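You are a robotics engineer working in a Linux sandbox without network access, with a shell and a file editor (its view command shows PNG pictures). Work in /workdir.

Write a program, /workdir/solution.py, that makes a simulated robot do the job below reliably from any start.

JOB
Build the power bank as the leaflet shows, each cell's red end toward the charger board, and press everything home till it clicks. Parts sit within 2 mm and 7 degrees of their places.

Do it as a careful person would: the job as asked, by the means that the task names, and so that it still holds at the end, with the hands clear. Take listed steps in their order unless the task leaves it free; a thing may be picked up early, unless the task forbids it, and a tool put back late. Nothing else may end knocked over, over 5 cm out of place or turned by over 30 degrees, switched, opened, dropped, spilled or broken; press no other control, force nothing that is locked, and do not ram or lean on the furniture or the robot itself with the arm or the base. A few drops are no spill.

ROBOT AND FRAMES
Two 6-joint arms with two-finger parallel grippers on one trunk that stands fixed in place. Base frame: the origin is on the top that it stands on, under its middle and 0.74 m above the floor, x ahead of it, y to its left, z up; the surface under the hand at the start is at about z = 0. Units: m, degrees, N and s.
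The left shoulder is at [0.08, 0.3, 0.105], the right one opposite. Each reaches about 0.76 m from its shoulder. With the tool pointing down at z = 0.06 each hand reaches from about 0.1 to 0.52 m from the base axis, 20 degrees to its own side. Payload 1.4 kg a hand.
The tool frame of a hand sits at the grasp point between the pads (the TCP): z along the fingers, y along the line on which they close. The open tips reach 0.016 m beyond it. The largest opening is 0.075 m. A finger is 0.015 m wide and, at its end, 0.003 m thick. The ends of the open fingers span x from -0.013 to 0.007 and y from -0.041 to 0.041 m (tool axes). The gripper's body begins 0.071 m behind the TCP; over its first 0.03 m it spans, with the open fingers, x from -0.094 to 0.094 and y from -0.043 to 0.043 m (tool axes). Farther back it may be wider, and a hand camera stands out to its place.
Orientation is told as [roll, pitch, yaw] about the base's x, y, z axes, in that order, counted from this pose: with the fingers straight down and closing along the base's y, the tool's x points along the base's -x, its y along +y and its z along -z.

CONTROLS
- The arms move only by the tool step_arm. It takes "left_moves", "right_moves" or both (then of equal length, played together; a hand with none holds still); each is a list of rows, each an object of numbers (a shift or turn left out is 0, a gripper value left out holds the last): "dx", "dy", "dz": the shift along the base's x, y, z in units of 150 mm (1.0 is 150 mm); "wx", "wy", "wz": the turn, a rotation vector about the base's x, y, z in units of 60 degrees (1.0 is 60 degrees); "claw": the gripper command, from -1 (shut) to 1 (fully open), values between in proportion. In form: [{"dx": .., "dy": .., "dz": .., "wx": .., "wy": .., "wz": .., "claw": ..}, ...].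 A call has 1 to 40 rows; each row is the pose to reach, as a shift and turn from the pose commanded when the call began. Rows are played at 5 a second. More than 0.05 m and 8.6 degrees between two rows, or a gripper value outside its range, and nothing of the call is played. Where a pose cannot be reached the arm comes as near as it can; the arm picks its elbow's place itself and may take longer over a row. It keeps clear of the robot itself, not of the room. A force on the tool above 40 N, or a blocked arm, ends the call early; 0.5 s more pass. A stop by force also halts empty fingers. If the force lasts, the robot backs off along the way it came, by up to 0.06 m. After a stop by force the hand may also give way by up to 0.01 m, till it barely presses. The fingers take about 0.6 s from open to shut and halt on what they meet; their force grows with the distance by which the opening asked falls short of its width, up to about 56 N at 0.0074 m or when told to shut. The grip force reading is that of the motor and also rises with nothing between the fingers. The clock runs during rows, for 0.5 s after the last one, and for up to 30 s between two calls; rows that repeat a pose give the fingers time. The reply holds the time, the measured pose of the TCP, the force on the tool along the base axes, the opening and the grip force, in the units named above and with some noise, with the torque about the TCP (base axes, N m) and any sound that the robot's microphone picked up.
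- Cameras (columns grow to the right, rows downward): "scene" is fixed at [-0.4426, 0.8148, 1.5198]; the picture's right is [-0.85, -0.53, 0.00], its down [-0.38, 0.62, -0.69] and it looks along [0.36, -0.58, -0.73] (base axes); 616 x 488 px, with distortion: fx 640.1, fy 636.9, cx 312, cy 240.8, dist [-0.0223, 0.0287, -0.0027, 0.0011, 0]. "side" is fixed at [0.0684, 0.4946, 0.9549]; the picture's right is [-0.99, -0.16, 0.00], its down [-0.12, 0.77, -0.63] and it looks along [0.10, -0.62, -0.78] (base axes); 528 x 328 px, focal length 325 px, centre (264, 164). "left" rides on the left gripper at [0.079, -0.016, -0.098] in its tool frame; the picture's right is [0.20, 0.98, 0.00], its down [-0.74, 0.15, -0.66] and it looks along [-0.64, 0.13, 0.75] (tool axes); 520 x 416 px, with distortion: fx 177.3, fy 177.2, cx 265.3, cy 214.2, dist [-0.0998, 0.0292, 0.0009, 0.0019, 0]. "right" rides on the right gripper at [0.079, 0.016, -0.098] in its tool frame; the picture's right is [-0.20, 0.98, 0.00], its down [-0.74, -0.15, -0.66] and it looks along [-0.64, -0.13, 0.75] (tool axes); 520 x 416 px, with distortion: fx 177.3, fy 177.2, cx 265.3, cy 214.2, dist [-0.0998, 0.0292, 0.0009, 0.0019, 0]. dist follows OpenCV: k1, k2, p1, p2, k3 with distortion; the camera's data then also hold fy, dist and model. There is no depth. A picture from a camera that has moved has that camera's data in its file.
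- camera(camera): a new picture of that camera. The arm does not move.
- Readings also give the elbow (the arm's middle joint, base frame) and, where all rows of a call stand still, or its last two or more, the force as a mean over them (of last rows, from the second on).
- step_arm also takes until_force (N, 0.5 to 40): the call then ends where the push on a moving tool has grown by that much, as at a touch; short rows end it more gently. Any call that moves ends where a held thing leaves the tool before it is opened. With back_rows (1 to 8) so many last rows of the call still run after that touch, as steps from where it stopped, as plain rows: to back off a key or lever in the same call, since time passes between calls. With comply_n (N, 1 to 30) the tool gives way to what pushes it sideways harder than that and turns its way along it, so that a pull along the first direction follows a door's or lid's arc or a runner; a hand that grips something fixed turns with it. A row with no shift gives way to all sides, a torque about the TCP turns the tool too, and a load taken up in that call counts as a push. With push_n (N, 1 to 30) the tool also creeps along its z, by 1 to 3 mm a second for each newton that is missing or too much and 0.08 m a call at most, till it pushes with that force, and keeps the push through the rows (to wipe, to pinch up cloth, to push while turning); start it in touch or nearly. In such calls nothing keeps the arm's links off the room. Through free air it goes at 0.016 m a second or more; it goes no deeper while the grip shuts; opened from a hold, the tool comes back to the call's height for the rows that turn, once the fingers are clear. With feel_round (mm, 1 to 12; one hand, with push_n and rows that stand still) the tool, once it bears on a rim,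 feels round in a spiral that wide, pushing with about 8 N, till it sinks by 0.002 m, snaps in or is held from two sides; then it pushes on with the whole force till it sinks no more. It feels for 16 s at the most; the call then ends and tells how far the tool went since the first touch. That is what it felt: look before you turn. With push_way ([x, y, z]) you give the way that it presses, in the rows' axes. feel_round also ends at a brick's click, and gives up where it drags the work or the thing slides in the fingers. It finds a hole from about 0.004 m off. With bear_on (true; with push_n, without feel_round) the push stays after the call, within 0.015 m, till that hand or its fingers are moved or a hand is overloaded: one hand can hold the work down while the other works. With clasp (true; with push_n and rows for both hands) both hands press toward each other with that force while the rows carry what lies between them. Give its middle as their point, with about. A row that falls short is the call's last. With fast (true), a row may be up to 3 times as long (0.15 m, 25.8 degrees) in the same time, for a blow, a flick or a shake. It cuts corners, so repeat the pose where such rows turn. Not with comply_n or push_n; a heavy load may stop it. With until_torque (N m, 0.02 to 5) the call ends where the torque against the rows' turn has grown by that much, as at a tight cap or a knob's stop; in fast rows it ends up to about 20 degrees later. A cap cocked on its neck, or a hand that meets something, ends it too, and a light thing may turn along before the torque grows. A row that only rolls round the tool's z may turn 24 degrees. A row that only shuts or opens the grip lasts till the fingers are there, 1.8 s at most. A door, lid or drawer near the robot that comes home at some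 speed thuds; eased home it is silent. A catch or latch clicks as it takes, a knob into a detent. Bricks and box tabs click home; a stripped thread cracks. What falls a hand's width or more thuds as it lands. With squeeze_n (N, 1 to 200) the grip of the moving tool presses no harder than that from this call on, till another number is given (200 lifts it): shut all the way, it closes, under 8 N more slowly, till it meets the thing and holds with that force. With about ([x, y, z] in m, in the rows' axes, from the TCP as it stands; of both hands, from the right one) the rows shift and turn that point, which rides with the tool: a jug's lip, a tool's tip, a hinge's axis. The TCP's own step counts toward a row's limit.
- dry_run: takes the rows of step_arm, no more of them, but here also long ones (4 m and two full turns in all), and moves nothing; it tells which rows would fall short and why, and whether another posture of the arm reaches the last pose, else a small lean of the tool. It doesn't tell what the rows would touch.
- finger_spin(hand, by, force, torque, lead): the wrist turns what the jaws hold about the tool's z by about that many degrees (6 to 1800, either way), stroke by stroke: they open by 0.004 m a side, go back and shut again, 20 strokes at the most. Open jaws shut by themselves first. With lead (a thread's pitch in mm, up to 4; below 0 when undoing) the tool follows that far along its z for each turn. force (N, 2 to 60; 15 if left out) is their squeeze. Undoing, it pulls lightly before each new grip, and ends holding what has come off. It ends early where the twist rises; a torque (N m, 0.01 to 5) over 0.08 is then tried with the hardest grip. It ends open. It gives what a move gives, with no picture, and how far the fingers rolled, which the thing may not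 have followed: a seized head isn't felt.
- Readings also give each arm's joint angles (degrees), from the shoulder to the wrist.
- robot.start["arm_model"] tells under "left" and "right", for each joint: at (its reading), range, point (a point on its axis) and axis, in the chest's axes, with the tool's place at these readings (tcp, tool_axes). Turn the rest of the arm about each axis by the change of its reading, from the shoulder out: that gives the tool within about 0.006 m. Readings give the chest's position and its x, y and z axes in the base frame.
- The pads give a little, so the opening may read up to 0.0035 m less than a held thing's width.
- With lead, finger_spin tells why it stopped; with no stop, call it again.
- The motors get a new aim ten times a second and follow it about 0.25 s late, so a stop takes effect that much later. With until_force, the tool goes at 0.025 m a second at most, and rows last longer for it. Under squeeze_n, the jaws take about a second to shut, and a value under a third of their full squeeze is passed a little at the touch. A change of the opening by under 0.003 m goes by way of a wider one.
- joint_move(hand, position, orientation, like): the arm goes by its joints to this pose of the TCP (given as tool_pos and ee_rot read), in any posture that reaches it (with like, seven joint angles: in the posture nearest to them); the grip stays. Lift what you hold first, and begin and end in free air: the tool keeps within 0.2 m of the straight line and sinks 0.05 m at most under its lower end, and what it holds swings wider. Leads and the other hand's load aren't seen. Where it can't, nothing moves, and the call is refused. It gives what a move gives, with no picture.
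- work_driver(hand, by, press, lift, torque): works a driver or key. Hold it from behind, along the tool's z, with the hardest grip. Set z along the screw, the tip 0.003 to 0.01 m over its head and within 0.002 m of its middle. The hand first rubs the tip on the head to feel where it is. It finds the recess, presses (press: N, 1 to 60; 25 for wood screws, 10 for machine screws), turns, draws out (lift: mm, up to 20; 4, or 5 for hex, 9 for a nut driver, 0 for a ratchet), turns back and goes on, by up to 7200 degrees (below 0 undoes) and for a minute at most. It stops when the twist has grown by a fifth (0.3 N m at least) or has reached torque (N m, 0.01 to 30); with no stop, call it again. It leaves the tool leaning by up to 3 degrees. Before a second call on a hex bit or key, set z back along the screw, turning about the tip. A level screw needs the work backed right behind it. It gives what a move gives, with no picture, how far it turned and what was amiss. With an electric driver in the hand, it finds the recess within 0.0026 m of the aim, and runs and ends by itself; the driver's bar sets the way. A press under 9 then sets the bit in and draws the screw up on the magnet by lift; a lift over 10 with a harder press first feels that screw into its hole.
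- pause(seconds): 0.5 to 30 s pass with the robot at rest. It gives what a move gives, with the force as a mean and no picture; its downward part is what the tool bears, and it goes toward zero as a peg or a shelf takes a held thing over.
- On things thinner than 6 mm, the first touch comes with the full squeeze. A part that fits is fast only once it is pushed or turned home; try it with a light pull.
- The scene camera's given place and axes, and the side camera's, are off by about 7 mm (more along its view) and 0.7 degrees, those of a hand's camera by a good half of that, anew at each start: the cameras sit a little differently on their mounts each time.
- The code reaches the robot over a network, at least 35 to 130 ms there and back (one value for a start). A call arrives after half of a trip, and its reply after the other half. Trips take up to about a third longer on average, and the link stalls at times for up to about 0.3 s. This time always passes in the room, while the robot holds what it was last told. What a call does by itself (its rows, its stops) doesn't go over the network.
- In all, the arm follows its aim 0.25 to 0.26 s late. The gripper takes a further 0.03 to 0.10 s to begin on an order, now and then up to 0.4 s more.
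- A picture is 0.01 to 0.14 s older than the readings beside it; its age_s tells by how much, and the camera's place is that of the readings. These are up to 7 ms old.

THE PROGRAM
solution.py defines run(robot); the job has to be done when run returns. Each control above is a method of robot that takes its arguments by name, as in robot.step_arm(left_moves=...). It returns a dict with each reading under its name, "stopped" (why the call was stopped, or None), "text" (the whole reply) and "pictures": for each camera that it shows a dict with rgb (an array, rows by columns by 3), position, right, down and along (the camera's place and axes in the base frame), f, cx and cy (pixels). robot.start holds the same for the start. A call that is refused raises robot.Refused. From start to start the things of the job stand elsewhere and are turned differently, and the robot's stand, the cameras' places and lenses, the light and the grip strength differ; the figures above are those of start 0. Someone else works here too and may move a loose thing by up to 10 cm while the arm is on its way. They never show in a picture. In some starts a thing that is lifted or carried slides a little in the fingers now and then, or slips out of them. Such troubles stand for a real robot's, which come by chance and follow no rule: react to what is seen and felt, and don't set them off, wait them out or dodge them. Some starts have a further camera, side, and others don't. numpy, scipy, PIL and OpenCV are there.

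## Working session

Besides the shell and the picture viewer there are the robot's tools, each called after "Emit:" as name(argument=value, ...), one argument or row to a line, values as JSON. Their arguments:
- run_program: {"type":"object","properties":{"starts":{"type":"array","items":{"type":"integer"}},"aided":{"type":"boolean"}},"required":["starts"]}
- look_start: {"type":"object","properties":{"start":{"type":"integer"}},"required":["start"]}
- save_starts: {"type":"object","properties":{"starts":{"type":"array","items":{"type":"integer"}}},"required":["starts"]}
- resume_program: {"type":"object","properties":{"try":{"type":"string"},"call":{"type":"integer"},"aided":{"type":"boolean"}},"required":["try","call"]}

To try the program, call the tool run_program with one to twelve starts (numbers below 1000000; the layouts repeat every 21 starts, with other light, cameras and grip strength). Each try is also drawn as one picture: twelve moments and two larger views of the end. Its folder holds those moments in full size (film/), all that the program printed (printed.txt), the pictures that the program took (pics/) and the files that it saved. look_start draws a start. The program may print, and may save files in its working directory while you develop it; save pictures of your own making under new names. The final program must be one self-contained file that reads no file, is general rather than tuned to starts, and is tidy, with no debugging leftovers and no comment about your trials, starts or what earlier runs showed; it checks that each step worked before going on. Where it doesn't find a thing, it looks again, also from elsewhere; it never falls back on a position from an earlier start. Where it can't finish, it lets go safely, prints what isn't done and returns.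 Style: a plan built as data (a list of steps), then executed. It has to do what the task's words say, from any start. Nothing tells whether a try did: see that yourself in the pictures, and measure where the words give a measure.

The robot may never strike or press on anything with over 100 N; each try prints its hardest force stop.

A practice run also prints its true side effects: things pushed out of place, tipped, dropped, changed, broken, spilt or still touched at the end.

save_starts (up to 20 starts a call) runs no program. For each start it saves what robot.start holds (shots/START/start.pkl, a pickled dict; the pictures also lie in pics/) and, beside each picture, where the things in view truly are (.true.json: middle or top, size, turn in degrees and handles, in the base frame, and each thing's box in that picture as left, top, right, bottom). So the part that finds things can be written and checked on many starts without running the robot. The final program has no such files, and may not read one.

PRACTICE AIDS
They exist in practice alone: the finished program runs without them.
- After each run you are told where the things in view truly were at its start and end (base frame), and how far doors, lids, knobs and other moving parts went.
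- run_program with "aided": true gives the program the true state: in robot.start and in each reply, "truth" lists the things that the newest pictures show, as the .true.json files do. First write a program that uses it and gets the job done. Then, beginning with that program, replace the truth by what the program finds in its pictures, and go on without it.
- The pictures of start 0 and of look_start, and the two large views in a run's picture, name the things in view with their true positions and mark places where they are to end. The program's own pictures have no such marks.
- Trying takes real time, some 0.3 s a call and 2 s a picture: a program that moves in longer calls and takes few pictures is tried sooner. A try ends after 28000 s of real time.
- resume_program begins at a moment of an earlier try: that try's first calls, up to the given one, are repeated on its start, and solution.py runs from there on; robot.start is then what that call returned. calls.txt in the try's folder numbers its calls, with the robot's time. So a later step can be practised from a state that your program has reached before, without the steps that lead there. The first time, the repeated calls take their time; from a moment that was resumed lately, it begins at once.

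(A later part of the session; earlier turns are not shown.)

```bash
cd /workdir; cat src/i_work.py src/j_plan.py
```

```text
# ---------------------------------------------------------------- the work

GRIPPED = spread(0.5, 0.3, 0.6, 0.7, 1, 0.7)
STEADY = spread(0.2, 0.2, 0.25, 0.4, 0.5, 0.4)
SETTLED = spread(1.5, 1.5, 2, 4, 4, 4)
SQUEEZE = 15


@dataclass
class Step:
    """A part to put in: its place in the shell's frame, the height over that place at which it is
    still clear of everything, the points of it to press on, and the forces (N) to try there."""
    name: str
    kind: str
    place: tuple
    clear: float
    presses: list
    forces: tuple


class Builder(Bench):
    def seat(self, step):
        return self.shell @ frame(step.place)

    def choose(self, part, step):
        """The easiest pick of the part, and its turn on the seat; no turn if it cannot go there directly."""
        best, fallback, landings = None, None, {}
        for count, pick in enumerate(picks(self.room, part.kind, part.pose, self.others(part))):
            pick.cost += 3 * sum(np.allclose(pick.reach, reach) for reach in part.tried)
            if fallback is None or pick.cost < fallback.cost:
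                fallback = pick
            if pick.grip.fits:
                key = pick.hold.tobytes()
                if key not in landings:
                    landings[key] = landing(self.room, part.kind, pick.hold, pick.grip, self.seat(step), self.assembly())
                cost, pose = landings[key]
                if cost + pick.cost < (best[0] if best else fallback.cost + 14):
                    best = cost + pick.cost, pick, inverse(self.seat(step)) @ pose
            if count > 30:
                break
        if fallback is None:
            part.worth /= 3
            raise Trouble(f'the {part.kind} cannot be reached')
        return best[1:] if best else (fallback, None)

    def approach(self, step):
        """Finds a part for the step and looks at it closely; returns that part, its fit, the pick and its turn."""
        for _ in range(8):
            part = self.find(step.kind)
            pick, turn = self.choose(part, step)
            if fit := self.locate(part, part.pose @ pick.reach, pick.opening):
                hand = part.pose @ pick.reach
                free = finger_room(hand, (pick.opening, pick.grip.width), self.others(part)) > 0.3
                if not free or self.room.strain(hand, load_of(pick.opening)) == np.inf:
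                    pick, turn = self.choose(part, step)
                part.tried.append(pick.reach)
                return part, fit, pick, turn
        raise Trouble(f'no {step.kind} was found to pick up')

    def close_in(self, part, far, pick):
        """Brings the open fingers to just over the part, whose pose two views and its support then give."""
        def near():
            top = carry(part.pose, SHAPES[part.kind].corners)[:, 2].max()
            return drawn_back(part.pose @ pick.reach, load_of(pick.opening), top + 7)

        self.travel(near() @ frame((0, 0, -12)), pick.opening)
        self.arm.glide(near(), shake=1)
        for _ in range(3):
            view = self.look()
            close = view.fit(SHAPES[part.kind], far.pose, far.doubt + ARM_SLACK * (1, 1, 0.1, 0, 0, 1), reach=3)
            if close.support < 0.3:
                raise Trouble(f'the {part.kind} has moved')
            if close.support > 0.68:
                part.pose = close.pose
            if length((inverse(view.hand) @ near())[:2, 3]) < 1.8:
                break
            self.arm.settle(near(), 1, tries=2)

    def pick_up(self, part, pick):
        arm, hand = self.arm, part.pose @ pick.reach
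        arm.glide(hand, pace=6, shake=0.6 * (pick.opening > pick.grip.width + 7))
        if pick.grip.width < 6:
            arm.grip(pick.grip.width + 1.3, SQUEEZE)
        arm.grip(0, SQUEEZE)
        if not max(1.5, pick.grip.width - 4.5) < arm.opening < pick.grip.width + 2 + 10 * abs(pick.reach[2, 1]):
            arm.grip(pick.opening)
            raise Trouble(f'the grip on the {part.kind} failed')
        slip = (inverse(hand) @ arm.pose)[:3, 3] * (1, 0, 1)
        self.loose.remove(part)
        self.held = Part(part.kind, inverse(pick.hold @ frame(slip)))
        self.grip = pick.grip
        arm.glide(raised(hand, 12))

    def bare_spots(self, radius):
        """Spots with that much bare table round them, the handiest first."""
        room = 5 * cv2.distanceTransform(np.pad(self.bare, 1).astype(np.uint8), cv2.DIST_L2, 5)[1:-1, 1:-1]
        for part in self.loose:
            room = np.minimum(room, SHAPES[part.kind].distance(carry(inverse(part.pose), TABLE + (0, 0, part.middle[2]))))
        room = np.minimum(room, SHAPES['shell'].distance(carry(inverse(self.shell), TABLE)))
        cost = (np.abs(length(TABLE - self.arm.chain.foot) - 250) / 60 + 2 * np.maximum(radius + 10 - room, 0) / 10)
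        cost[(room < radius) | (TABLE[..., 1] > -20)] = np.inf
        while np.isfinite(cost.min()):
            spot = TABLE[np.unravel_index(cost.argmin(), cost.shape)]
            cost[length(TABLE - spot) < 25] = np.inf
            yield spot

    def footprint_is_bare(self, kind, pose):
        corners = carry(pose, SHAPES[kind].corners)[:, :2]
        outline = cv2.convexHull(np.rint((corners - TABLE[0, 0, :2])[:, ::-1] / 5).astype(np.int32))
        under = cv2.dilate(cv2.fillConvexPoly(np.zeros(self.bare.shape, np.uint8), outline, 1), np.ones((5, 5)))
        return self.bare[under > 0].all()

    def resting_places(self, step):
        """Poses on the bare table for the held part, from which it can go to its seat directly."""
        kind, hold, load = self.held.kind, inverse(self.held.pose), self.load()
        narrow = np.ptp(SHAPES[kind].corners, axis=0)[:2].min() / 2
        for spot in itertools.islice(self.bare_spots(narrow + 12), 25):
            for turn in (90, -90, 65, -65, 115, -115, 0, 180, 35, -35, 145, -145):
                pose = frame(spot, (0, 0, heading(spot - self.arm.chain.foot) + turn))
                pose = raised(pose, 0.7 - underside(kind, pose))
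                if (self.footprint_is_bare(kind, pose) and self.room.strain(pose @ hold, load) < 4 and
                        self.room.strain(drawn_back(pose @ hold, load, CRUISE), load) < 4 and
                        finger_room(pose @ hold, (min(self.grip.width + 10, 75),), self.others()) > 2):
                    with contextlib.suppress(Trouble):
                        if self.choose(Part(kind, pose), step)[1] is not None:
                            yield pose
                            break

    def put_down(self, step):
        """Lays the held part on the table, so as to take it anew."""
        for pose in itertools.islice(self.resting_places(step), 4):
            kind = self.held.kind
            with contextlib.suppress(Unreachable):
                self.travel(raised(pose @ inverse(self.held.pose), CRUISE))
                view = self.look()
                self.sight_held(view, GRIPPED)
                under = carry(pose, SHAPES[kind].corners) * (1, 1, 0)
                shown = view.shows('table', under[view.in_sight(under, self.in_hand(view))])
                if not len(shown) or shown.mean() > 0.8:
                    hand = pose @ inverse(self.held.pose)
                    hand = raised(hand, max(0, 0.5 - finger_room(hand, (self.grip.width,), [], 0)))
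                    self.arm.glide(hand)
                    self.let_go(hand, 10)
                    self.loose.append(Part(kind, pose, 20))
                    return
        raise Trouble('there is no room to lay the part down')

    def fetch(self, step):
        """Gets a part into the hand so that it can go to its seat; returns its turn there."""
        for _ in range(3):
            part, far, pick, turn = self.approach(step)
            self.close_in(part, far, pick)
            self.pick_up(part, pick)
            if turn is not None:
                return turn
            self.put_down(step)
        raise Trouble(f'the {step.kind} cannot be turned to suit its seat')

    def find_shell(self):
        """Looks for the shell round where it was, and then all over the table."""
        for view in self.looks_from(self.tour()[::2] + self.outlooks(FIRST_LOOKS + FURTHER_LOOKS)):
            hint, = HINTS['shell']
            for middle, long, short, angle in view.patches(hint.colour, hint.anchor[2]):
                if hint.long[0] < long < hint.long[1] and hint.short[0] < short < hint.short[1]:
                    angle += 180 * (abs(wrapped(angle - heading(self.shell[:3, 0]))) > 90)
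                    old, self.shell = self.shell, frame((*middle[:2], 0), (0, 0, angle))
                    if self.sight_shell(view):
                        return
                    self.shell = old
            if self.sight_shell(view):
                return
        raise Trouble('the shell is nowhere to be seen')

    def align(self, step, turn):
        """Brings the held part to just over its seat; returns the hand's pose at the seat."""
        def target():
            return self.seat(step) @ turn @ inverse(self.held.pose)

        for _ in range(3):
            self.travel(raised(target(), 40 - underside(step.kind, self.seat(step))))
            view = self.look()
            if not self.sight_held(view, GRIPPED):
                raise Trouble(f'the {step.kind} is not where it was gripped')
            if self.sight_shell(view):
                break
            self.find_shell()
        self.arm.glide(raised(target(), step.clear), shake=1)
        for _ in range(5):
            view = self.look()
            if not (self.sight_held(view, STEADY) and self.sight_shell(view)):
                raise Trouble('the part or the shell has moved')
            if length(offset(view.hand, target())[:2]) < 0.6:
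                break
            self.arm.settle(raised(target(), step.clear), 0.5, tries=2)
        return target()

    def lower(self, hand):
        """Lowers the held part in short stretches, shaking it in; tells whether it got there."""
        height = self.arm.pose[2, 3] - hand[2, 3]
        for rest in np.linspace(height, 0, int(abs(height) / 8) + 2)[1:]:
            for shake in (0.6, 1):
                self.arm.glide(raised(hand, rest), pace=4, shake=shake)
                if self.arm.pose[2, 3] - hand[2, 3] < rest + 3:
                    break
            else:
                return False
        return True

    def let_go(self, hand, slack):
        self.arm.grip(self.grip.width + slack)
        self.held = None
        self.arm.glide(drawn_back(hand, self.load(), 36))

    def insert(self, step, turn):
        for _ in range(3):
            seated = self.align(step, turn)
            hand = raised(seated, drop_height(seated, self.grip, self.assembly()))
            if self.lower(hand):
                return self.let_go(hand, self.grip.slack)
            self.arm.glide(raised(seated, step.clear + 6))
        raise Trouble(f'the {step.kind} does not go in')

    def inspect(self, step):
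        """How the step's part lies, as a step from its seat in the shell's axes; None if it is not there."""
        view = self.look()
        self.sight_shell(view)
        fit = view.fit(SHAPES[step.kind], self.seat(step), SETTLED, self.assembly())
        return offset(inverse(self.shell) @ fit.pose, frame(step.place)) if fit.support > 0.6 else None

    def press(self, step, point):
        """Presses on a point of the part with the shut fingertips until it clicks."""
        now, load = self.arm.pose, load_of(0)
        hands = [self.seat(step) @ Grip(point, yaw, 0, -2).hold(pitch) for yaw in range(0, 360, 90) for pitch in (0, -12, 12, -24, 24)]
        costs = [self.room.strain(hand, load) + length(offset(hand, now)[3:]) / 60 + angle_between(hand[:3, 2], -UP) / 6 +
                 9 * (finger_room(hand, (0,), self.assembly()) < 0.3) for hand in hands]
        hand = hands[np.argmin(costs)]
        near = drawn_back(hand, load, hand[2, 3] + 8)
        if length(offset(near, now)[3:]) > 30:
            self.travel(drawn_back(hand, load, 36), 0)
        self.arm.glide(near, 0, shake=1)
        snaps = self.arm.snaps
        self.arm.glide(hand, pace=4)
        for force in step.forces:
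            if self.arm.snaps > snaps:
                break
            self.arm.push(hand, force)
        self.arm.play([self.arm.solve(hand)])
        self.arm.glide(drawn_back(hand, load, 36))
        return self.arm.snaps > snaps

    def do(self, step):
        self.insert(step, self.fetch(step))
        self.inspect(step)
        for point in step.presses:
            if self.press(step, point):
                break
        self.inspect(step)
        self.seated.append(Part(step.kind, frame(step.place)))


# ---------------------------------------------------------------- the plan

GENTLY = (3, 5, 6.5, 8, 9.5, 11, 13, 15)
FIRMLY = (4, 8, 12, 16, 20, 24)


def make_plan():
    plan = [Step('charger board', 'board', (-73.7, 0, 8.4), 20, [(0, 3, 1.6)], FIRMLY),
            Step('button cap', 'cap', (-68.3, -11.3, 12.7), 9, [(0, 0, 15)], GENTLY),
            Step('display', 'display', (-73.6, 3, 9.6), 19, [(0, 0, 15.2)], GENTLY)]
    plan += [Step(kind, kind, (x, 0, 3.9), 24, [(0, 12, 17)], (4, 8, 12))
             for kind, x in (('red strip', -56), ('yellow strip', 14), ('black strip', 84))]
    plan += [Step(f'{lane} cell of the {row} row', 'cell', (x, y, 12.9), 24, [(0, 0, 9)], FIRMLY)
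             for row, x in (('first', -21), ('second', 49)) for lane, y in (('middle', 0), ('right', -22.05), ('left', 22.05))]
    plan += [Step(f'{row} strap', 'strap', (x, 0, 17.7), 10, [(0, 0, 6)], FIRMLY) for row, x in (('first', -21), ('second', 49))]
    return plan + [Step('lid', 'lid', (0, 0, 21), 9, [(0, 0, 5.4), (-50, 0, 5.4), (60, 0, 5.4)], FIRMLY)]


def run(robot):
    builder = Builder(robot)
    builder.get_bearings()
    for step in make_plan():
        builder.do(step)
```

```bash
cd /workdir; cat w/hook.py w/lg.sh w/show.py w/data.py w/ed.py w/mk.sh w/plantest.py; cat solution.py; ls runs | tail -12
```

```text
"""Development harness: logging, checkpoints, overlays."""
import sys; sys.path.insert(0,'/workdir/w')
import pickle, time, os, traceback
import bank
from bank import *
np.set_printoptions(precision=2,suppress=True,linewidth=200)
class Proxy:
    def __init__(s,robot,n=0): s.r=robot; s.n=n; s.start=robot.start; s.Refused=robot.Refused; s.t=0; s.truth=None
    def step_arm(s,**k):
        s.n+=1; r=s.r.step_arm(**k); s.t=r['t']; s.last=r
        s.odd(r)
        return r
    def odd(s,r):
        extra=[l for l in r['text'].split('\n') if not l.startswith(('left_','right_','chest','t:','truth','right joints allow','left joints allow','stops so far')) and l.strip()]
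        if r.get('stopped') or extra: log('   !!',r.get('stopped'),extra[:4])
    def camera(s,**k):
        s.n+=1; r=s.r.camera(**k); s.lastcam=r; s.truth=r.get('truth')
        if 'heard' in r['text']: log('  !! in camera call',[l for l in r['text'].split('\n') if 'heard' in l])
        return r
    def dry_run(s,**k): s.n+=1; return s.r.dry_run(**k)
    def pause(s,**k): s.n+=1; return s.r.pause(**k)
RAW=[False]; P=[None]; DEPTH=[0]; F=[None]; VIEWS=[]
def log(*a):
    if F[0] is None: F[0]=open('log.txt','w')
    print('[%d %.0fs]'%(P[0].n,P[0].t),*a,file=F[0],flush=True)
def short(x):
    if isinstance(x,np.ndarray) and x.shape==(4,4): return 'P(%.1f,%.1f,%.1f h%.1f t%.1f)'%(*x[:3,3],heading(x[:3,0]),min(angle_between(x[:3,2],UP),angle_between(x[:3,2],-UP)))
    if isinstance(x,Part): return '%s@%s'%(x.kind,short(x.pose))
    if isinstance(x,Step): return x.name
    if isinstance(x,View): return 'v%d'%getattr(x,'n',-1)
    if isinstance(x,Pick): return 'Pick(%s y%d w%.0f o%.0f c%.1f)'%(short(x.reach),x.grip.yaw,x.grip.width,x.opening,x.cost)
    if isinstance(x,Fit): return 'Fit(%s s%.2f v%.2f)'%(short(x.pose),x.support,x.seen)
    if isinstance(x,(list,tuple)): return '('+' '.join(short(i) for i in x[:6])+')' if len(x)<=6 else '[%d]'%len(x)
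    if isinstance(x,np.ndarray): return str(x.round(2)) if x.size<=24 else 'arr'
    if isinstance(x,(float,np.floating)): return '%.2f'%x
    return str(x)[:40]
def trace(cls,name,after=None):
    if not hasattr(cls,name): return
    f=getattr(cls,name)
    def g(self,*a,**k):
        before=' '.join(short(x) for x in a)+' '+' '.join('%s=%s'%(n,short(x)) for n,x in k.items()); DEPTH[0]+=1
        try: r=f(self,*a,**k)
        except Trouble as e:
            DEPTH[0]-=1; log(' '*DEPTH[0]+name,before,'TROUBLE',e); raise
        DEPTH[0]-=1; log(' '*DEPTH[0]+name,before,'->',short(r),after(self,a,k,r) if after else ''); return r
    setattr(cls,name,g)
_look=Bench.look
def look(self):
    v=_look(self); v.n=P[0].n; v.fits=[]; v.truth=P[0].truth; VIEWS.append(v); return v
Bench.look=look
_fit=View.fit
def fit(self,shape,*a,**k):
    f=_fit(self,shape,*a,**k)
    if hasattr(self,'fits'): self.fits.append(([n for n,s in [*SHAPES.items(),*LOOKS.items()] if s is shape][0],f))
    return f
View.fit=fit
def flush():
    for v in VIEWS:
        w=View(np.clip(v.rgb,0,255).round().astype(np.uint8),v.lens,v.joints,v.hand,v.mount,v.opening); w.n,w.fits,w.truth=v.n,v.fits,v.truth
        pickle.dump(w,open('v%d.pkl'%v.n,'wb'))
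    VIEWS.clear()
def save(b,tag):
    r=b.robot; b.robot=b.arm.robot=None; pickle.dump((b,r.n),open('state_%s.pkl'%tag,'wb')); b.robot=b.arm.robot=r; flush(); log('=== SAVED',tag,'call',r.n)
def recal(b,run):
    import glob
    V=[pickle.load(open(f,'rb')) for f in sorted(glob.glob('/workdir/runs/%s/v*.pkl'%run))]
    for v in V: v.rgb=v.rgb.astype(np.float32)
    b.calibrate(V); b.loose=[p for p in b.loose if p.worth>.2]
def start(robot,state=None):
    if state:
        b,n=pickle.load(open('/workdir/runs/'+state,'rb')); P[0]=b.robot=b.arm.robot=Proxy(robot,n); return b
    P[0]=Proxy(robot); return Builder(P[0])
lastfit=lambda s,a,k,r: short(a[0].fits[-1][1]) if a[0].fits else ''
err=lambda s,a,k,r: 'err %s F %s'%(short(offset(s.pose,a[0])),short(s.force))
for n in ('approach','choose','pick_up','align','insert','press','confirm','find','stage','put_down','let_go','spot_for','recover','fetch','sight_loose','lower','find_shell'): trace(Builder,n)
trace(Builder,'close_in',lambda s,a,k,r:'END '+short(VIEWS[-1].fits[-1][1])); trace(Bench,'locate'); trace(Builder,'inspect',lambda s,a,k,r:short(VIEWS[-1])+' s%.2f '%VIEWS[-1].fits[-1][1].support+versus(s,a[0].kind,VIEWS[-1].fits[-1][1].pose))
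trace(Bench,'calibrate',lambda s,a,k,r:short(s.shell)+short(s.arm.chain.errors))
trace(Chain,'calibrate'); trace(Room,'measure',lambda s,a,k,r:short(s.wall)+short(s.stand)+str([(int(a),int(b)) for a,b in zip(s.leaflets,s.leaflets[1:]) if b-a>11]))
trace(Bench,'fit_mount',lambda s,a,k,r:short(offset(s.mount,s.given)))
trace(Bench,'get_bearings',lambda s,a,k,r:'\n'+'\n'.join('     %s %.2f'%(short(p),p.worth) for p in s.loose))
trace(Bench,'sight_shell',lastfit); trace(Bench,'sight_held',lambda s,a,k,r:lastfit(s,a,k,r)+' held '+short(s.held.pose)+' '+versus(s,s.held.kind,a[0].hand@s.held.pose))
trace(Arm,'settle',lambda s,a,k,r:err(s,a,k,r)+' trim '+short(s.trim)); trace(Arm,'glide',err); trace(Arm,'push',err); trace(Arm,'grip',lambda s,a,k,r:'%.1f at %s'%(s.opening,short(s.pose)))
NAME={'shell':'shell','lid':'bank lid','cell':'green cell','strap':'strap','board':'charger','display':'display','cap':'button cap','red strip':'red contact','yellow strip':'yellow contact','black strip':'black contact'}
def true_in_shell(kind,near,truth=None):
    truth=truth or P[0].truth or []; sh=[t for t in truth if 'bank shell' in t['name']]
    if not sh: return 'no shell'
    sh=sh[0]; S=frame(1000*np.array(sh['centre'])-(0,0,12),(0,0,sh['yaw']))
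    c=[(carry(inverse(S),1000*np.array(t['centre'])),t) for t in truth if NAME[kind] in t['name']]
    if not c: return 'none'
    p,t=min(c,key=lambda x:length(x[0]-near)); return 'TRUE (%.1f,%.1f,%.1f) y%.0f t%.0f foot%.0f'%(*p,wrapped(t['yaw']-sh['yaw']),t['tilt'],1000*t['foot_top_z'][0])
def versus(b,kind,pose):
    L=inverse(b.shell)@pose; m=carry(L,SHAPES[kind].middle)
    return 'EST (%.1f,%.1f,%.1f) y%.0f t%.0f '%(*m,heading(L[:3,0]),angle_between(L[:3,2],UP))+true_in_shell(kind,m)
def guarded(f):
    def run(robot):
        t=time.time()
        try: f(robot)
        except Exception: log(traceback.format_exc()); print(traceback.format_exc()[-600:])
        flush(); print('calls',P[0].n,'sim %.0f real %.0f cpu %.0f'%(P[0].t,time.time()-t,time.process_time()))
    return run

def report(b):
    """True state of everything in the shell."""
    truth=P[0].truth or []; sh=[t for t in truth if 'bank shell' in t['name']]
    if not sh: return 'no shell'
    sh=sh[0]; S=frame(1000*np.array(sh['centre'])-(0,0,12),(0,0,sh['yaw'])); out=['shell %s %s'%(sh['centre'],sh['yaw'])]
    for t in truth:
        p=carry(inverse(S),1000*np.array(t['centre']))
        if t is not sh and abs(p[0])<100 and abs(p[1])<40: out.append('%s(%.0f,%.0f,%.0f y%.0f t%.0f)'%(t['name'].split()[-1] if 'strip' not in t['name'] else t['name'].split()[0],*p,wrapped(t['yaw']-sh['yaw']),t['tilt']))
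    return ' '.join(out)
def explore(b,first=0,last=99):
    for k,step in enumerate(make_plan()):
        if not first<=k<=last: continue
        try: b.do(step)
        except Trouble as e:
            log('STEP FAILED',step.name,e)
            if b.held: log('still holding'); save(b,k+1); return
            b.look()
        log('STATE',step.name,report(b)); save(b,k+1)
#!/bin/sh
# lg.sh RUN START [from-call] [to-call] : condensed log
awk -v a=${3:-0} -v b=${4:-99999} '{n=substr($1,2)+0; if ($1 ~ /^\[/ && n>=a && n<=b) print}' /workdir/runs/$(printf %03d $1)_start$2/log.txt | grep -v -E "SAVED|calibrate|settle.*-> 0\.[0-9]|let_go|find |choose.*->|insert |pick_up.*->|fetch|align .*->|sight_shell.*True|(glide|push).*-> None err.*F \[ ?-?[0-3]\.[0-9]* +-?[0-3]\.[0-9]* +-?[0-${Z:-3}]\.[0-9]* *\]${X:+|$X}" | sed -E 's/ +/ /g; s/(err \[ ?[^ ]+ [^ ]+ [^ ]+)[^]]*/\1/; s/ trim.*//; s/ arr -> True Fit\(P\([^)]*\)//; s/close_in .*END/close_in/; s/locate .*->/locate/; s/(sight_loose v[0-9]+) .*->/\1/; s/(approach [a-z ]*) -> .*Pick/\1 Pick/; s/^\[([0-9]+) [0-9]+s\]/\1/; s/-> None //; s/push P\([^)]*\)/push/; s/(STATE [a-z ]*) shell .* ([a-z]+\([^)]*\))$/\1/; s/(grip .*) at P.*/\1/; s/ of the (first|second) row//;s/(inspect [a-z ]*) -> .* (v[0-9]+)/\1 \2/; s/lower P\([^)]*\)/lower/' | cut -c1-${W:-170}
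from dev import *
import glob
def load(run,n):
    r,s=str(run).split('_') if '_' in str(run) else (run,'*')
    d=glob.glob('/workdir/runs/%03d_start%s'%(int(r),s))[0]; v=pickle.load(open(f'{d}/v{n}.pkl','rb')); v.rgb=v.rgb.astype(np.float32); return v
def crop(v,box,size,items=(),gam=.7):
    im=(255*(np.clip(v.rgb,0,255)/255)**gam).astype(np.uint8); x0,y0,x1,y1=box; sc=size/(x1-x0)
    o=cv2.resize(im[y0:y1,x0:x1],None,fx=sc,fy=sc,interpolation=cv2.INTER_CUBIC)
    for shape,pose in items:
        e=v.edges(shape,pose)[0]
        if len(e):
            for p in v.traced(e,pose)[0]: cv2.circle(o,(int(((p[0]-x0+.5)*sc-.5)*16),int(((p[1]-y0+.5)*sc-.5)*16)),12,(255,0,255),-1,cv2.LINE_AA,4)
    return o
def around_point(v,p,half=60):
    u=np.clip(v.pixels(np.array(p,float)),(half,half*3//4),(520-half,416-half*3//4)).astype(int); return (u[0]-half,u[1]-half*3//4,u[0]+half,u[1]+half*3//4)
if __name__=='__main__':
    # show.py run_start n1,n2 [x0,y0,x1,y1 | @x,y,z,half] [raw|both]
    run=sys.argv[1]; ns=sys.argv[2].split(','); spec=sys.argv[3] if len(sys.argv)>3 else '110,40,410,260'; ims=[];lab=[]
    both=len(sys.argv)>4 and sys.argv[4]=='both'; raw=len(sys.argv)>4 and sys.argv[4]=='raw'
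    for n in ns:
        v=load(run,n); last={}
        if spec[0]=='@': q=list(map(float,spec[1:].split(','))); box=around_point(v,q[:3],int(q[3]))
        else: box=tuple(map(int,spec.split(',')))
        for k,f in v.fits:
            if k not in last or f.support>=last[k].support-.1: last[k]=f
        size=600 if len(ns)*(1+both)<=4 else 420
        if both or raw: ims.append(crop(v,box,size)); lab.append(n)
        if not raw: ims.append(crop(v,box,size,[(SHAPES[k],f.pose) for k,f in last.items() if f.support>.3])); lab.append(n)
    sheet(ims,min(len(ims),2 if size==600 else 3),'/workdir/w/a.png',labels=lab)
from show import *
from hook import NAME
def views_of(d):
    for f in sorted(glob.glob(d+'/v*.pkl'),key=lambda f:int(f.split('/v')[-1][:-4])):
        v=pickle.load(open(f,'rb')); v.rgb=v.rgb.astype(np.float32); v.dir=d; yield v
def tpose(kind,t):
    P=truth_pose(t)
    if kind=='cell': P[2,3]=1000*t['centre'][2]
    return P
def bench_of(d,tag=0):
    return pickle.load(open(d+'/state_%s.pkl'%tag,'rb'))
def to_vision(d):
    b,n=bench_of(d)
    for v in views_of(d):
        sh=[t for t in (v.truth or []) if 'bank shell' in t['name']]
        if sh and v.n<=n: T=truth_pose(sh[0])
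        if v.n>n: break
    return raised(levelled(b.shell)@inverse(T),.7),b
def true_parts(v,M,kind): return [M@tpose(kind,t) for t in (v.truth or []) if NAME[kind] in t['name'] and (t['tilt']<10 or kind=='cell')]
def sub(f,a,b):
    f='/workdir/src/'+f; s=open(f).read(); assert s.count(a)==1,(f,a,s.count(a)); open(f,'w').write(s.replace(a,b))
def between(f,a,b,new):
    f='/workdir/src/'+f; s=open(f).read(); i=s.index(a); j=s.index(b,i) if b else len(s); open(f,'w').write(s[:i]+new+s[j:])
cat /workdir/src/*.py > /workdir/w/bank.py
from lay import *
NAME={'shell':'shell','lid':'bank lid','cell':'green cell','strap':'strap','board':'charger','display':'display','cap':'button cap','red strip':'red contact','yellow strip':'yellow contact','black strip':'black contact'}
SEATS=[('board',(-73.6,0,8.4)),('cap',(-68.4,-11.2,10)),('display',(-73.6,3,10)),('red strip',(-56,0,3.9)),('yellow strip',(14,0,3.9)),('black strip',(84,0,3.9))]+[('cell',(x,y,12.9)) for x in (-21,49) for y in (0,-22.05,22.05)]+[('strap',(x,0,17.7)) for x in (-21,49)]+[('lid',(0,0,21))]
def tp(kind,t):
    P=truth_pose(t)
    if kind=='cell': P[2,3]=1000*t['centre'][2]
    return P
for n in map(int,sys.argv[1:] or range(21)):
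    s=pickle.load(open(f'shots/{n}/start.pkl','rb')); T=layout(n); ch=Chain(s); room=Room(ch); t0=time.time()
    dy={2:50,6:100,7:100,11:100,12:50,15:100,19:50,20:100}.get(n,0); dx=-50 if n in (2,19) else 0
    room.wall=frame((300,-748+dy,0),(0,0,-90)); room.stand=frame((530+dx,-300+dy,0)); room.leaflets=np.r_[-260:170:10,340:700:10].astype(float)
    parts=[(k,tp(k,t)) for k in NAME for t in T if NAME[k] in t['name']]; shell=parts[0][1]; done=[(SHAPES['shell'],shell)]; parts=parts[1:]; out=[]
    for kind,xyz in SEATS:
        seat=shell@frame(xyz); mine=sorted([p for p in parts if p[0]==kind],key=lambda p:length(p[1][:2,3]-shell[:2,3]))
        if not mine: out.append(kind+':-'); continue
        p=mine[0]; parts=[x for x in parts if x is not p]; others=done+[(SHAPES[k],P) for k,P in parts]
        best=None; anyp=None
        for k,pk in enumerate(picks(room,kind,p[1],others)):
            if anyp is None or pk.cost<anyp.cost: anyp=pk
            if pk.grip.fits and (best is None or pk.cost<best[0]):
                c,tw=landing(room,kind,pk.hold,pk.grip.width,seat,done)
                if c<np.inf and (best is None or c+pk.cost<best[0]): best=(c+pk.cost,pk,tw)
            if k>40: break
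        tl=lambda pk:round(angle_between(pk.reach[:3,2],-UP))
        if best: out.append('%s:%.0f/d%.0f%s'%(kind[:3],best[0],drop_height(best[2]@best[1].hold,best[1].grip.width,done),'/t%d'%tl(best[1]) if tl(best[1]) else ''))
        else: out.append('%s:%s'%(kind[:3].upper(),'STAGE/t%d'%tl(anyp) if anyp else 'NONE%s'%p[1][:2,3].round()))
        done.append((SHAPES[kind],seat))
    print(n,'%.0fs'%(time.time()-t0),' '.join(out),flush=True)
import sys; sys.path.insert(0,'/workdir/w')
from hook import *
@guarded
def run(robot):
    b=start(robot); b.get_bearings(); save(b,0); explore(b)
029_start15
030_start15
031_start15
032_start15
033_start15
033_start17
034_start10
034_start13
034_start15
034_start17
034_start3
034_start5
```

```bash
cd /workdir; for s in 15 17 3 5 10 13; do echo "== $s"; grep -E "STEP FAILED|still holding|SAVED 1[345]|Traceback" runs/034_start$s/log.txt | cut -c1-150; done; echo; sh w/lg.sh 34 17 | tail -32
```

```text
== 15
[212 332s] STEP FAILED display the display does not go in
[212 332s] still holding
== 17
[180 191s] STEP FAILED charger board no board was found to pick up
[517 633s] STEP FAILED black strip no black strip was found to pick up
[620 811s] STEP FAILED left cell of the first row the part or the shell has moved
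[620 811s] still holding
== 3
[299 453s] STEP FAILED black strip the grip on the black strip failed
[345 531s] STEP FAILED right cell of the first row a pose is out of reach
[357 546s] STEP FAILED left cell of the first row a pose is out of reach
[552 904s] === SAVED 13 call 552
[596 978s] === SAVED 14 call 596
[633 1032s] STEP FAILED lid the part or the shell has moved
[633 1032s] still holding
[633 1032s] === SAVED 15 call 633
== 5
[307 438s] STEP FAILED yellow strip the yellow strip cannot be reached
[322 450s] STEP FAILED black strip the black strip cannot be reached
[524 812s] STEP FAILED right cell of the second row a pose is out of reach
[524 812s] still holding
== 10
[176 252s] STEP FAILED display the grip on the display failed
[273 399s] STEP FAILED black strip the black strip cannot be reached
[352 502s] STEP FAILED right cell of the first row there is no clear way
[352 502s] still holding
== 13
[159 152s] STEP FAILED charger board no board was found to pick up
[421 518s] STEP FAILED black strip no black strip was found to pick up
[653 908s] STEP FAILED right cell of the second row stopped in row 2 (right hand): the force on the tool passed its limit at 40 N (the readings are fr
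[654 908s] STEP FAILED left cell of the second row the cell cannot be looked at
[687 960s] === SAVED 13 call 687
[728 1027s] === SAVED 14 call 728
[761 1076s] STEP FAILED lid the part or the shell has moved
[761 1076s] still holding
[761 1076s] === SAVED 15 call 761

563 sight_loose v563 Fit(P(156.4,-428.0,8.4 h-89.5 t0.6) s0.97 v1.00) 
566 sight_loose v566 Fit(P(158.4,-428.0,7.1 h-90.4 t1.8) s0.97 v1.00) 
566 locate Fit(P(156.6,-427.7,9.7 h-89.5 t0.1) s0.00 v0.00) 
566 approach right cell Pick(P(0.0,0.0,-3.0 h180.0 t0.0) y0 w18 o30 c0.8) P(0.0,0.0,0.0 h-0.0 t0.0)) 
572 close_in Fit(P(156.5,-428.3,9.2 h-89.5 t0.0) s0.90 v1.00)
574 grip 0 15 17.5
578 sight_held v578 s0.81 v0.65) held P(-1.2,0.1,-2.2 h179.7 t1.1) EST (-20.8,-23.9,48.8) y0 t1 TRUE (-20.0,-24.2,49.0) y-1 t0 foot40
580 sight_held v580 s0.77 v0.65) held P(-1.3,0.1,-2.3 h179.7 t1.0) EST (-22.0,-22.5,37.2) y0 t0 TRUE (-22.8,-22.7,37.0) y0 t2 foot27
583 sight_held v583 s0.85 v0.69) held P(-1.3,0.2,-2.3 h179.6 t0.8) EST (-21.6,-22.4,37.0) y0 t0 TRUE (-21.8,-22.9,37.0) y0 t2 foot27
585 sight_held v585 s0.77 v0.73) held P(-1.2,0.2,-2.2 h179.6 t0.9) EST (-22.2,-21.7,36.7) y-0 t0 TRUE (-21.8,-22.9,37.0) y-1 t1 foot27
587 sight_held v587 s0.76 v0.69) held P(-1.3,0.2,-2.2 h179.6 t0.9) EST (-21.5,-21.9,37.2) y-0 t0 TRUE (-21.7,-21.9,37.0) y-1 t2 foot27
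589 sight_held v589 s0.86 v0.69) held P(-1.3,0.2,-2.3 h179.6 t0.9) EST (-21.8,-22.2,36.9) y0 t0 TRUE (-21.7,-21.9,37.0) y0 t2 foot27
592 lower -> True 
593 grip 22.00 22.6
595 inspect right cell v595 s0.88 EST (-20.6,-23.2,11.8) y-2 t2 TRUE (-21.8,-22.9,12.0) y-1 t0 foot4
599 !! None ['heard: snap']
599 push 8 err [-0.32 -2.44 -1.03] F [-0.5 -1.2 7.9]
601 press right cell (0 0 9) -> True 
602 inspect right cell v602 s0.87 EST (-19.7,-22.4,10.9) y-1 t4 TRUE (-20.7,-22.0,13.0) y-1 t0 foot4
602 STATE right cell
605 sight_loose v605 Fit(P(178.9,-341.5,8.5 h-142.1 t1.1) s0.96 v1.00) 
608 sight_loose v608 Fit(P(181.0,-337.2,3.0 h-140.1 t4.8) s0.88 v1.00) 
608 locate Fit(P(179.1,-341.7,9.6 h-142.1 t0.1) s0.00 v0.00) 
608 approach left cell Pick(P(-0.0,0.0,-3.0 h-0.0 t0.0) y180 w18 o30 c1.5) P(0.0,0.0,0.0 h0.0 t0.0)) 
612 close_in Fit(P(179.3,-342.3,9.4 h-142.3 t0.1) s0.84 v1.00)
614 grip 0 15 17.5
618 sight_held v618 s0.89 v0.65) held P(0.2,0.2,-1.7 h-0.2 t0.6) EST (-19.9,18.3,47.7) y-0 t1 TRUE (-18.4,18.1,48.0) y-1 t1 foot38
620 sight_held v620 s0.65 v0.74) held P(0.3,0.6,-1.5 h0.4 t0.4) EST (-21.1,21.7,36.1) y-0 t0 TRUE (-21.9,21.7,36.0) y0 t0 foot27
620 sight_shell v620 -> False Fit(P(276.3,-323.0,0.9 h-81.7 t0.1) s0.76 v0.58)
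620 align left cell P(0.0,0.0,0.0 h0.0 t0.0) TROUBLE the part or the shell has moved
620 STEP FAILED left cell the part or the shell has moved
620 still holding
```

```bash
cd /workdir; grep -n "STATE" runs/034_start5/log.txt | cut -c1-60; sh w/lg.sh 34 5 290 345
```

```text
82:[133 159s] STATE charger board shell [0.292, -0.294, 0.01
135:[176 231s] STATE button cap shell [0.293, -0.293, 0.012]
177:[209 288s] STATE display shell [0.292, -0.293, 0.012] -9
256:[301 429s] STATE red strip shell [0.292, -0.291, 0.012] 
267:[308 438s] STATE yellow strip shell [0.292, -0.291, 0.01
279:[323 450s] STATE black strip shell [0.292, -0.291, 0.012
340:[372 536s] STATE middle cell of the first row shell [0.2
391:[413 612s] STATE right cell of the first row shell [0.27
438:[448 671s] STATE left cell of the first row shell [0.277
501:[504 768s] STATE middle cell of the second row shell [0.
290 lower -> True 
291 grip 7.00 6.1
293 inspect red strip v293 s0.48 EST (-54.9,-0.5,12.2) y-0 t1 TRUE (-56.0,-0.0,12.0) y0 t5 foot3
297 push 8 err [ 2.07 1.1 -0.63] F [ 0.3 -0.1 4.4]
298 push 12 err [ 2.16 1.59 -1.03] F [-0.2 0.9 8.7]
300 press red strip (0 12 17) -> False 
301 inspect red strip v301 s0.77 EST (-55.4,-1.1,11.5) y-0 t4 TRUE (-56.0,-0.0,12.0) y-1 t0 foot4
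301 STATE red strip
304 sight_loose v304 Fit(P(415.7,-89.9,5.9 h-168.4 t0.1) s0.91 v1.00) 
307 sight_loose v307 Fit(P(416.3,-92.3,6.5 h-168.3 t0.1) s0.60 v1.00) 
307 locate Fit(P(415.9,-91.1,5.7 h-168.3 t0.0) s0.00 v0.00) 
307 choose yellow strip@P(415.9,-91.1,5.7 h-168.3 t0.0) yellow strip TROUBLE the yellow strip cannot be reached
307 approach yellow strip TROUBLE the yellow strip cannot be reached
307 STEP FAILED yellow strip the yellow strip cannot be reached
308 STATE yellow strip
319 sight_loose v319 None 
322 sight_loose v322 None 
322 locate None 
322 choose black strip@P(415.3,-99.1,1.9 h-168.5 t0.0) black strip TROUBLE the black strip cannot be reached
322 approach black strip TROUBLE the black strip cannot be reached
322 STEP FAILED black strip the black strip cannot be reached
323 STATE black strip
326 sight_loose v326 Fit(P(371.0,-483.2,15.0 h-80.8 t0.7) s0.98 v1.00) 
329 sight_loose v329 Fit(P(371.7,-481.3,13.9 h-80.3 t1.8) s0.94 v0.91) 
329 locate Fit(P(371.4,-482.2,14.7 h-80.8 t0.0) s0.00 v0.00) 
329 approach middle cell Pick(P(0.0,0.0,-3.0 h180.0 t0.0) y0 w18 o30 c0.9) P(0.0,0.0,0.0 h0.0 t0.0)) 
333 close_in Fit(P(370.8,-483.4,14.9 h-80.8 t0.0) s0.92 v1.00)
335 grip 0 15 17.3
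339 sight_held v339 s0.92 v0.65) held P(-0.4,-0.1,-1.7 h-179.8 t0.1) EST (-20.3,0.7,48.7) y-0 t0 TRUE (-21.0,1.4,50.0) y-1 t1 foot40
341 sight_held v341 s0.90 v0.65) held P(-0.4,-0.2,-1.7 h-179.8 t0.0) EST (-20.4,0.5,36.4) y-0 t0 TRUE (-23.0,0.4,37.0) y0 t2 foot27
343 sight_held v343 s0.92 v0.65) held P(-0.4,-0.2,-1.8 h-179.8 t0.0) EST (-21.3,0.1,36.1) y-0 t0 TRUE (-23.0,0.4,37.0) y-1 t2 foot28
```

```bash
cd /workdir; sh w/lg.sh 34 5 345 413; sh w/lg.sh 34 5 505 530;  grep -n "put_down" -B3 -A8 runs/034_start13/log.txt | cut -c1-200 | head -40; grep STATE runs/034_start3/log.txt | tail -1; grep STATE runs/034_start13/log.txt | tail -1
```

```text
347 lower -> False 
351 sight_held v351 s0.61 v0.67) held P(-2.7,0.2,-3.1 h177.2 t4.2) EST (-19.6,-1.6,48.0) y3 t5 TRUE (-21.0,-2.0,49.0) y1 t15 foot32
353 sight_held v353 s0.63 v0.68) held P(-2.9,0.2,-3.2 h177.0 t4.8) EST (-20.9,1.3,37.3) y0 t1 TRUE (-25.0,1.0,38.0) y-3 t11 foot23
355 sight_held v355 s0.57 v0.68) held P(-3.0,0.4,-3.3 h177.0 t5.1) EST (-21.2,-0.4,36.6) y0 t0 TRUE (-25.0,-1.0,38.0) y-3 t10 foot23
358 lower -> True 
359 grip 22.00 22.6
361 sight_shell v361 -> False Fit(P(278.5,-287.2,0.7 h-89.4 t0.2) s0.75 v0.57)
361 inspect middle cell v361 s0.72 EST (-23.6,-0.4,13.9) y-2 t8 TRUE (-25.0,1.0,21.0) y-3 t17 foot3
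363 glide P(278.5,-266.3,24.8 h90.5 t0.2) pace=4 err [ 4.8 -0.32 8.35] F [-0.3 0.2 5.9]
364 push 4 err [ 5.12 -0.07 7.81] F [ 1.9 -1. 9. ]
367 push 16 err [ -5.76 -7.54 -10.06] F [0.4 0. 4.8]
368 push 20 err [ -6.07 -8.14 -10.64] F [0.4 1.2 8.8]
369 push 24 err [ -6.19 -7.96 -11.12] F [-1.3 -0.3 12.3]
371 press middle cell (0 0 9) -> False 
372 inspect middle cell v372 s0.41 EST (-22.9,0.2,11.4) y-3 t3 TRUE (-22.8,-4.2,21.0) y7 t68 foot1
372 STATE middle cell
375 sight_loose v375 Fit(P(82.2,-456.9,9.2 h130.1 t0.4) s0.97 v1.00) 
378 sight_loose v378 Fit(P(83.5,-456.5,9.8 h131.2 t1.8) s0.96 v1.00) 
378 locate Fit(P(82.8,-456.6,9.9 h130.3 t0.0) s0.00 v0.00) 
378 approach right cell Pick(P(-0.0,0.0,-3.0 h-0.0 t0.0) y180 w18 o30 c1.5) P(0.0,0.0,0.0 h-0.0 t0.0)) 
382 close_in Fit(P(83.1,-457.3,10.1 h130.2 t0.0) s0.89 v1.00)
384 grip 0 15 17.3
388 sight_held v388 s0.64 v0.75) held P(2.4,0.5,-2.3 h0.2 t0.7) EST (-22.6,-23.2,49.6) y-1 t1 TRUE (-22.8,-23.2,50.0) y-1 t2 foot41
390 sight_held v390 s0.62 v0.75) held P(2.4,0.7,-2.3 h0.6 t0.7) EST (-21.5,-22.4,36.6) y-0 t0 TRUE (-22.9,-22.2,38.0) y1 t2 foot28
393 sight_held v393 s0.64 v0.75) held P(2.4,0.7,-2.4 h0.7 t0.6) EST (-21.7,-22.3,36.8) y-0 t0 TRUE (-21.9,-22.2,37.0) y1 t2 foot28
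396 sight_held v396 s0.72 v0.67) held P(2.2,0.2,-2.7 h-0.2 t0.7) EST (-22.4,-20.6,37.4) y1 t0 TRUE (-22.0,-20.2,38.0) y1 t2 foot29
398 sight_held v398 s0.70 v0.65) held P(2.1,0.2,-2.7 h-0.2 t0.7) EST (-21.8,-21.8,36.6) y-0 t0 TRUE (-21.9,-21.2,37.0) y0 t2 foot28
400 sight_held v400 s0.63 v0.75) held P(2.3,0.7,-2.5 h0.5 t0.6) EST (-21.9,-22.4,36.6) y-1 t0 TRUE (-21.9,-22.2,37.0) y0 t2 foot28
403 lower -> True 
404 grip 22.00 22.2
406 inspect right cell v406 s0.78 EST (-20.9,-22.4,13.7) y-0 t4 TRUE (-21.9,-22.2,12.0) y0 t0 foot4
410 !! None ['heard: snap']
410 push 8 err [-0.88 1.42 -1.18] F [-0.7 0.7 7.7]
412 press right cell (0 0 9) -> True 
413 inspect right cell v413 s0.70 EST (-20.9,-21.9,12.4) y-0 t4 TRUE (-20.9,-22.1,13.0) y0 t0 foot4
413 STATE right cell
507 sight_loose v507 Fit(P(262.0,-700.2,7.3 h-165.8 t1.0) s0.94 v1.00) 
510 sight_loose v510 Fit(P(256.3,-702.7,6.6 h-164.5 t1.4) s0.88 v0.68) 
510 locate Fit(P(258.9,-697.6,14.3 h-165.3 t0.0) s0.00 v0.00) 
510 approach right cell Pick(P(0.0,1.7,-2.5 h-90.0 t35.0) y90 w65 o75 c6.6) None) 
517 close_in Fit(P(258.5,-696.5,12.7 h-165.1 t0.1) s0.94 v1.00)
519 grip 0 15 64.4
523 sight_held v523 s0.97 v0.93) held P(1.1,-0.5,1.9 h-90.7 t35.1) EST (268.6,-260.4,50.0) y-103 t1 TRUE (269.0,-260.3,49.0) y-103 t0 foot40
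524 !! None ["right hand out of reach, approached as far as the arm can: row 6 (row 6: the arm would meet the robot's body; short by 0.006 m and 0.0 degrees)"]
524 glide P(-9.5,-540.0,11.9 h72.9 t35.1) TROUBLE a pose is out of reach
524 put_down right cell TROUBLE a pose is out of reach
524 STEP FAILED right cell a pose is out of reach
524 still holding
523-[600 840s]    grip 28  -> None 28.1 at P(3.4,-543.4,9.4 h-16.3 t23.9)
524-[601 842s]    glide P(17.2,-548.2,38.9 h-16.3 t24.1)  -> None err [-0.83  0.25  0.13 -0.14  0.2  -0.4 ] F [0.3 0.1 0.3]
525-[601 842s]   let_go P(4.1,-544.3,8.3 h-16.3 t24.1) 10  -> None 
526:[601 842s]  put_down right cell of the second row  -> None 
527-[601 842s]   find cell  -> cell@P(-10.0,-540.0,9.8 h-16.3 t0.0) 
528-[601 842s]   choose cell@P(-10.0,-540.0,9.8 h-16.3 t0.0) right cell of the second row  -> (Pick(P(0.0,0.0,-3.0 h180.0 t0.0) y0 w18 o30 c1.5) P(0.0,0.0,0.0 h0.0 t0.0)) 
529-[620 853s]    sight_loose v620 cell@P(-10.0,-540.0,9.8 h-16.3 t0.0) 12  -> Fit(P(-7.6,-540.3,9.1 h-15.6 t0.5) s0.97 v1.00) 
530-[623 856s]    sight_loose v623 cell@P(-7.6,-540.3,9.1 h-15.6 t0.5) 6  -> Fit(P(-7.2,-538.8,8.2 h-15.6 t0.8) s0.96 v1.00) 
531-[623 856s]   locate cell@P(-10.0,-540.0,9.8 h-16.3 t0.0) P(-10.0,-540.0,6.8 h163.7 t0.0) 30.00  -> Fit(P(-7.6,-539.5,9.8 h-15.7 t0.0) s0.00 v0.00) 
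532-[623 856s]  approach right cell of the second row  -> (cell@P(-7.6,-539.5,9.8 h-15.7 t0.0) Fit(P(-7.6,-539.5,9.8 h-15.7 t0.0) s0.00 v0.00) Pick(P(0.0,0.0,-3.0 h180.0 t0.0) y0 w18 o30 c1.5) P(0.0,0
533-[626 861s]   glide P(-7.6,-539.5,25.9 h164.3 t0.0) shake=1 -> None err [ 1.23  1.31 -0.21 -0.   -0.18 -0.03] F [ 0.5  1.1 -0.6]
534-[627 861s]  close_in cell@P(-7.6,-539.5,9.8 h-15.7 t0.0) Fit(P(-7.6,-539.5,9.8 h-15.7 t0.0) s0.00 v0.00) Pick(P(0.0,0.0,-3.0 h180.0 t0.0) y0 w18 o30 c1.5)  -> None END Fit(P(-7.7,-539.4,9.5 h-15.9
[596 978s] STATE second strap shell [0.276, -0.265, 0.012] -94.0 red(-56,1,12 y0 t0) yellow(14,1,12 y1 t0) board(-73,-0,13 y0 t0) display(-73,3,17 y0 t0) cap(-68,-11,22 y126 t0) cell(49,0,13 y0 t7) cell(-21,1,13 y0 t6) cell(49,22,13 y0 t0) cell(49,-22,13 y0 t90) strap(49,0,21 y0 t0) strap(-21,1,21 y0 t0)
[728 1027s] STATE second strap shell [0.284, -0.324, 0.012] -91.0 red(-56,0,12 y0 t0) yellow(14,0,12 y0 t0) display(-76,-0,11 y177 t0) cap(-68,-15,11 y142 t0) cell(-21,-0,13 y0 t23) cell(-21,-22,13 y0 t1) cell(-21,22,13 y1 t0) cell(49,-22,13 y0 t3) cell(49,-0,13 y0 t2) strap(49,-0,21 y0 t0) strap(-21,-0,21 y0 t0)
```

```bash
cd /workdir; python w/show.py 34_3 596,606,612,633 60,0,460,300 raw >/dev/null 2>&1; ls runs/034_start3/v*.pkl | sort -V | tail -12 | tr '\n' ' '; sh w/lg.sh 34 3 596 640
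```

```text
runs/034_start3/v599.pkl runs/034_start3/v602.pkl runs/034_start3/v606.pkl runs/034_start3/v608.pkl runs/034_start3/v610.pkl runs/034_start3/v616.pkl runs/034_start3/v619.pkl runs/034_start3/v622.pkl runs/034_start3/v625.pkl runs/034_start3/v628.pkl runs/034_start3/v631.pkl runs/034_start3/v633.pkl 596 inspect second strap v596 s1.00 EST (49.4,0.1,21.1) y-0 t4 TRUE (49.1,0.4,21.0) y0 t0 foot18
596 STATE second strap
599 sight_loose v599 Fit(P(425.9,-315.0,17.3 h-82.9 t0.0) s1.00 v0.72) 
602 sight_loose v602 Fit(P(425.8,-317.4,17.5 h-83.2 t0.2) s0.99 v0.64) 
602 locate Fit(P(425.8,-316.0,17.1 h-83.1 t0.0) s0.00 v0.00) 
602 approach lid Pick(P(-0.0,0.0,2.0 h-0.0 t0.0) y180 w68 o75 c1.6) P(0.0,0.0,0.0 h-0.0 t0.0)) 
610 close_in Fit(P(425.6,-316.1,17.3 h-83.1 t0.0) s1.00 v0.60)
612 grip 0 15 67.3
616 sight_held v616 s1.00 v0.48) held P(-0.1,-0.0,3.2 h0.1 t0.4) EST (0.5,2.9,42.0) y0 t0 TRUE (-0.3,4.0,41.0) y0 t1 foot38
616 sight_shell v616 -> False Fit(P(288.9,-238.7,0.7 h-92.8 t0.1) s0.71 v0.06)
619 find_shell 
622 sight_held v622 s1.00 v0.48) held P(-0.2,0.1,3.3 h0.1 t0.7) EST (-0.6,0.8,43.0) y-0 t0 TRUE (-0.1,1.0,41.0) y-1 t0 foot39
622 sight_shell v622 -> False Fit(P(318.0,-235.9,0.4 h-78.7 t0.1) s0.14 v0.19)
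625 find_shell 
628 sight_held v628 s1.00 v0.48) held P(-0.2,0.1,3.4 h0.1 t0.8) EST (-0.8,1.2,42.6) y-1 t0 TRUE (-0.1,1.0,41.0) y-1 t0 foot38
628 sight_shell v628 -> False Fit(P(298.3,-260.8,0.3 h-105.7 t0.0) s0.00 v0.00)
631 find_shell 
633 sight_held v633 s1.00 v0.48) held P(-0.2,0.1,3.3 h0.1 t0.9) EST (-1.1,0.6,33.3) y-0 t0 TRUE (-1.1,0.9,32.0) y0 t1 foot28
633 sight_shell v633 -> False Fit(P(297.3,-247.3,0.1 h-107.0 t0.0) s0.19 v0.04)
633 align lid P(0.0,0.0,0.0 h-0.0 t0.0) TROUBLE the part or the shell has moved
633 STEP FAILED lid the part or the shell has moved
633 still holding
```

```bash
cd /workdir; python w/show.py 34_5 343,351 150,10,400,260 both; grep -h "sight_held" runs/034_start*/log.txt | grep -E "v0\.[67]" | grep -E "EST \((-2|4|5)[0-9]\.[0-9],[-0-9.]*,3[67]" | sed -E 's/.*Fit\(P\([^)]*\) (s[0-9.]+) v[0-9.]+\) held P\(([^ ]*) h([-0-9.]*) t([0-9.]*)\) EST \(([^)]*)\).*TRUE \(([^)]*)\).*/\1 \2 \3 \4 \5 \6/' | python -c "
import sys,numpy as np
R=[]
for l in sys.stdin:
    try:
        s,h,yaw,t,e,tr=l.split(); f=lambda x:np.array(list(map(float,x.split(','))))
        R.append([float(s[1:]),*f(h),abs(float(yaw))>90,float(t),*(f(e)-f(tr))])
    except Exception as e: pass
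R=np.array(R); np.set_printoptions(precision=2,suppress=True)
for k in (0,1):
    m=(R[:,4]==k)&(R[:,5]<3); print(k,m.sum(),'mean',R[m].mean(0),'sd',R[m].std(0)); print(np.sort(R[m,6]))
"
```

```text
0 23 mean [ 0.74  3.47  0.37 -2.8   0.    0.78  0.34 -0.43 -0.31] sd [0.08 5.36 0.28 0.46 0.   0.49 0.63 0.54 0.49]
[-1.3 -0.4 -0.3 -0.2 -0.1  0.   0.   0.1  0.1  0.1  0.2  0.2  0.3  0.5
  0.6  0.6  0.7  0.7  0.8  1.2  1.3  1.4  1.4]
1 17 mean [ 0.83 -0.74 -0.02 -2.55  1.    0.95  1.29  0.05 -0.46] sd [0.08 1.24 0.15 0.48 0.   0.51 0.9  0.51 0.41]
[-0.4 -0.1  0.2  0.2  0.8  0.8  1.1  1.2  1.4  1.6  1.7  1.8  2.1  2.3
  2.3  2.4  2.6]
```

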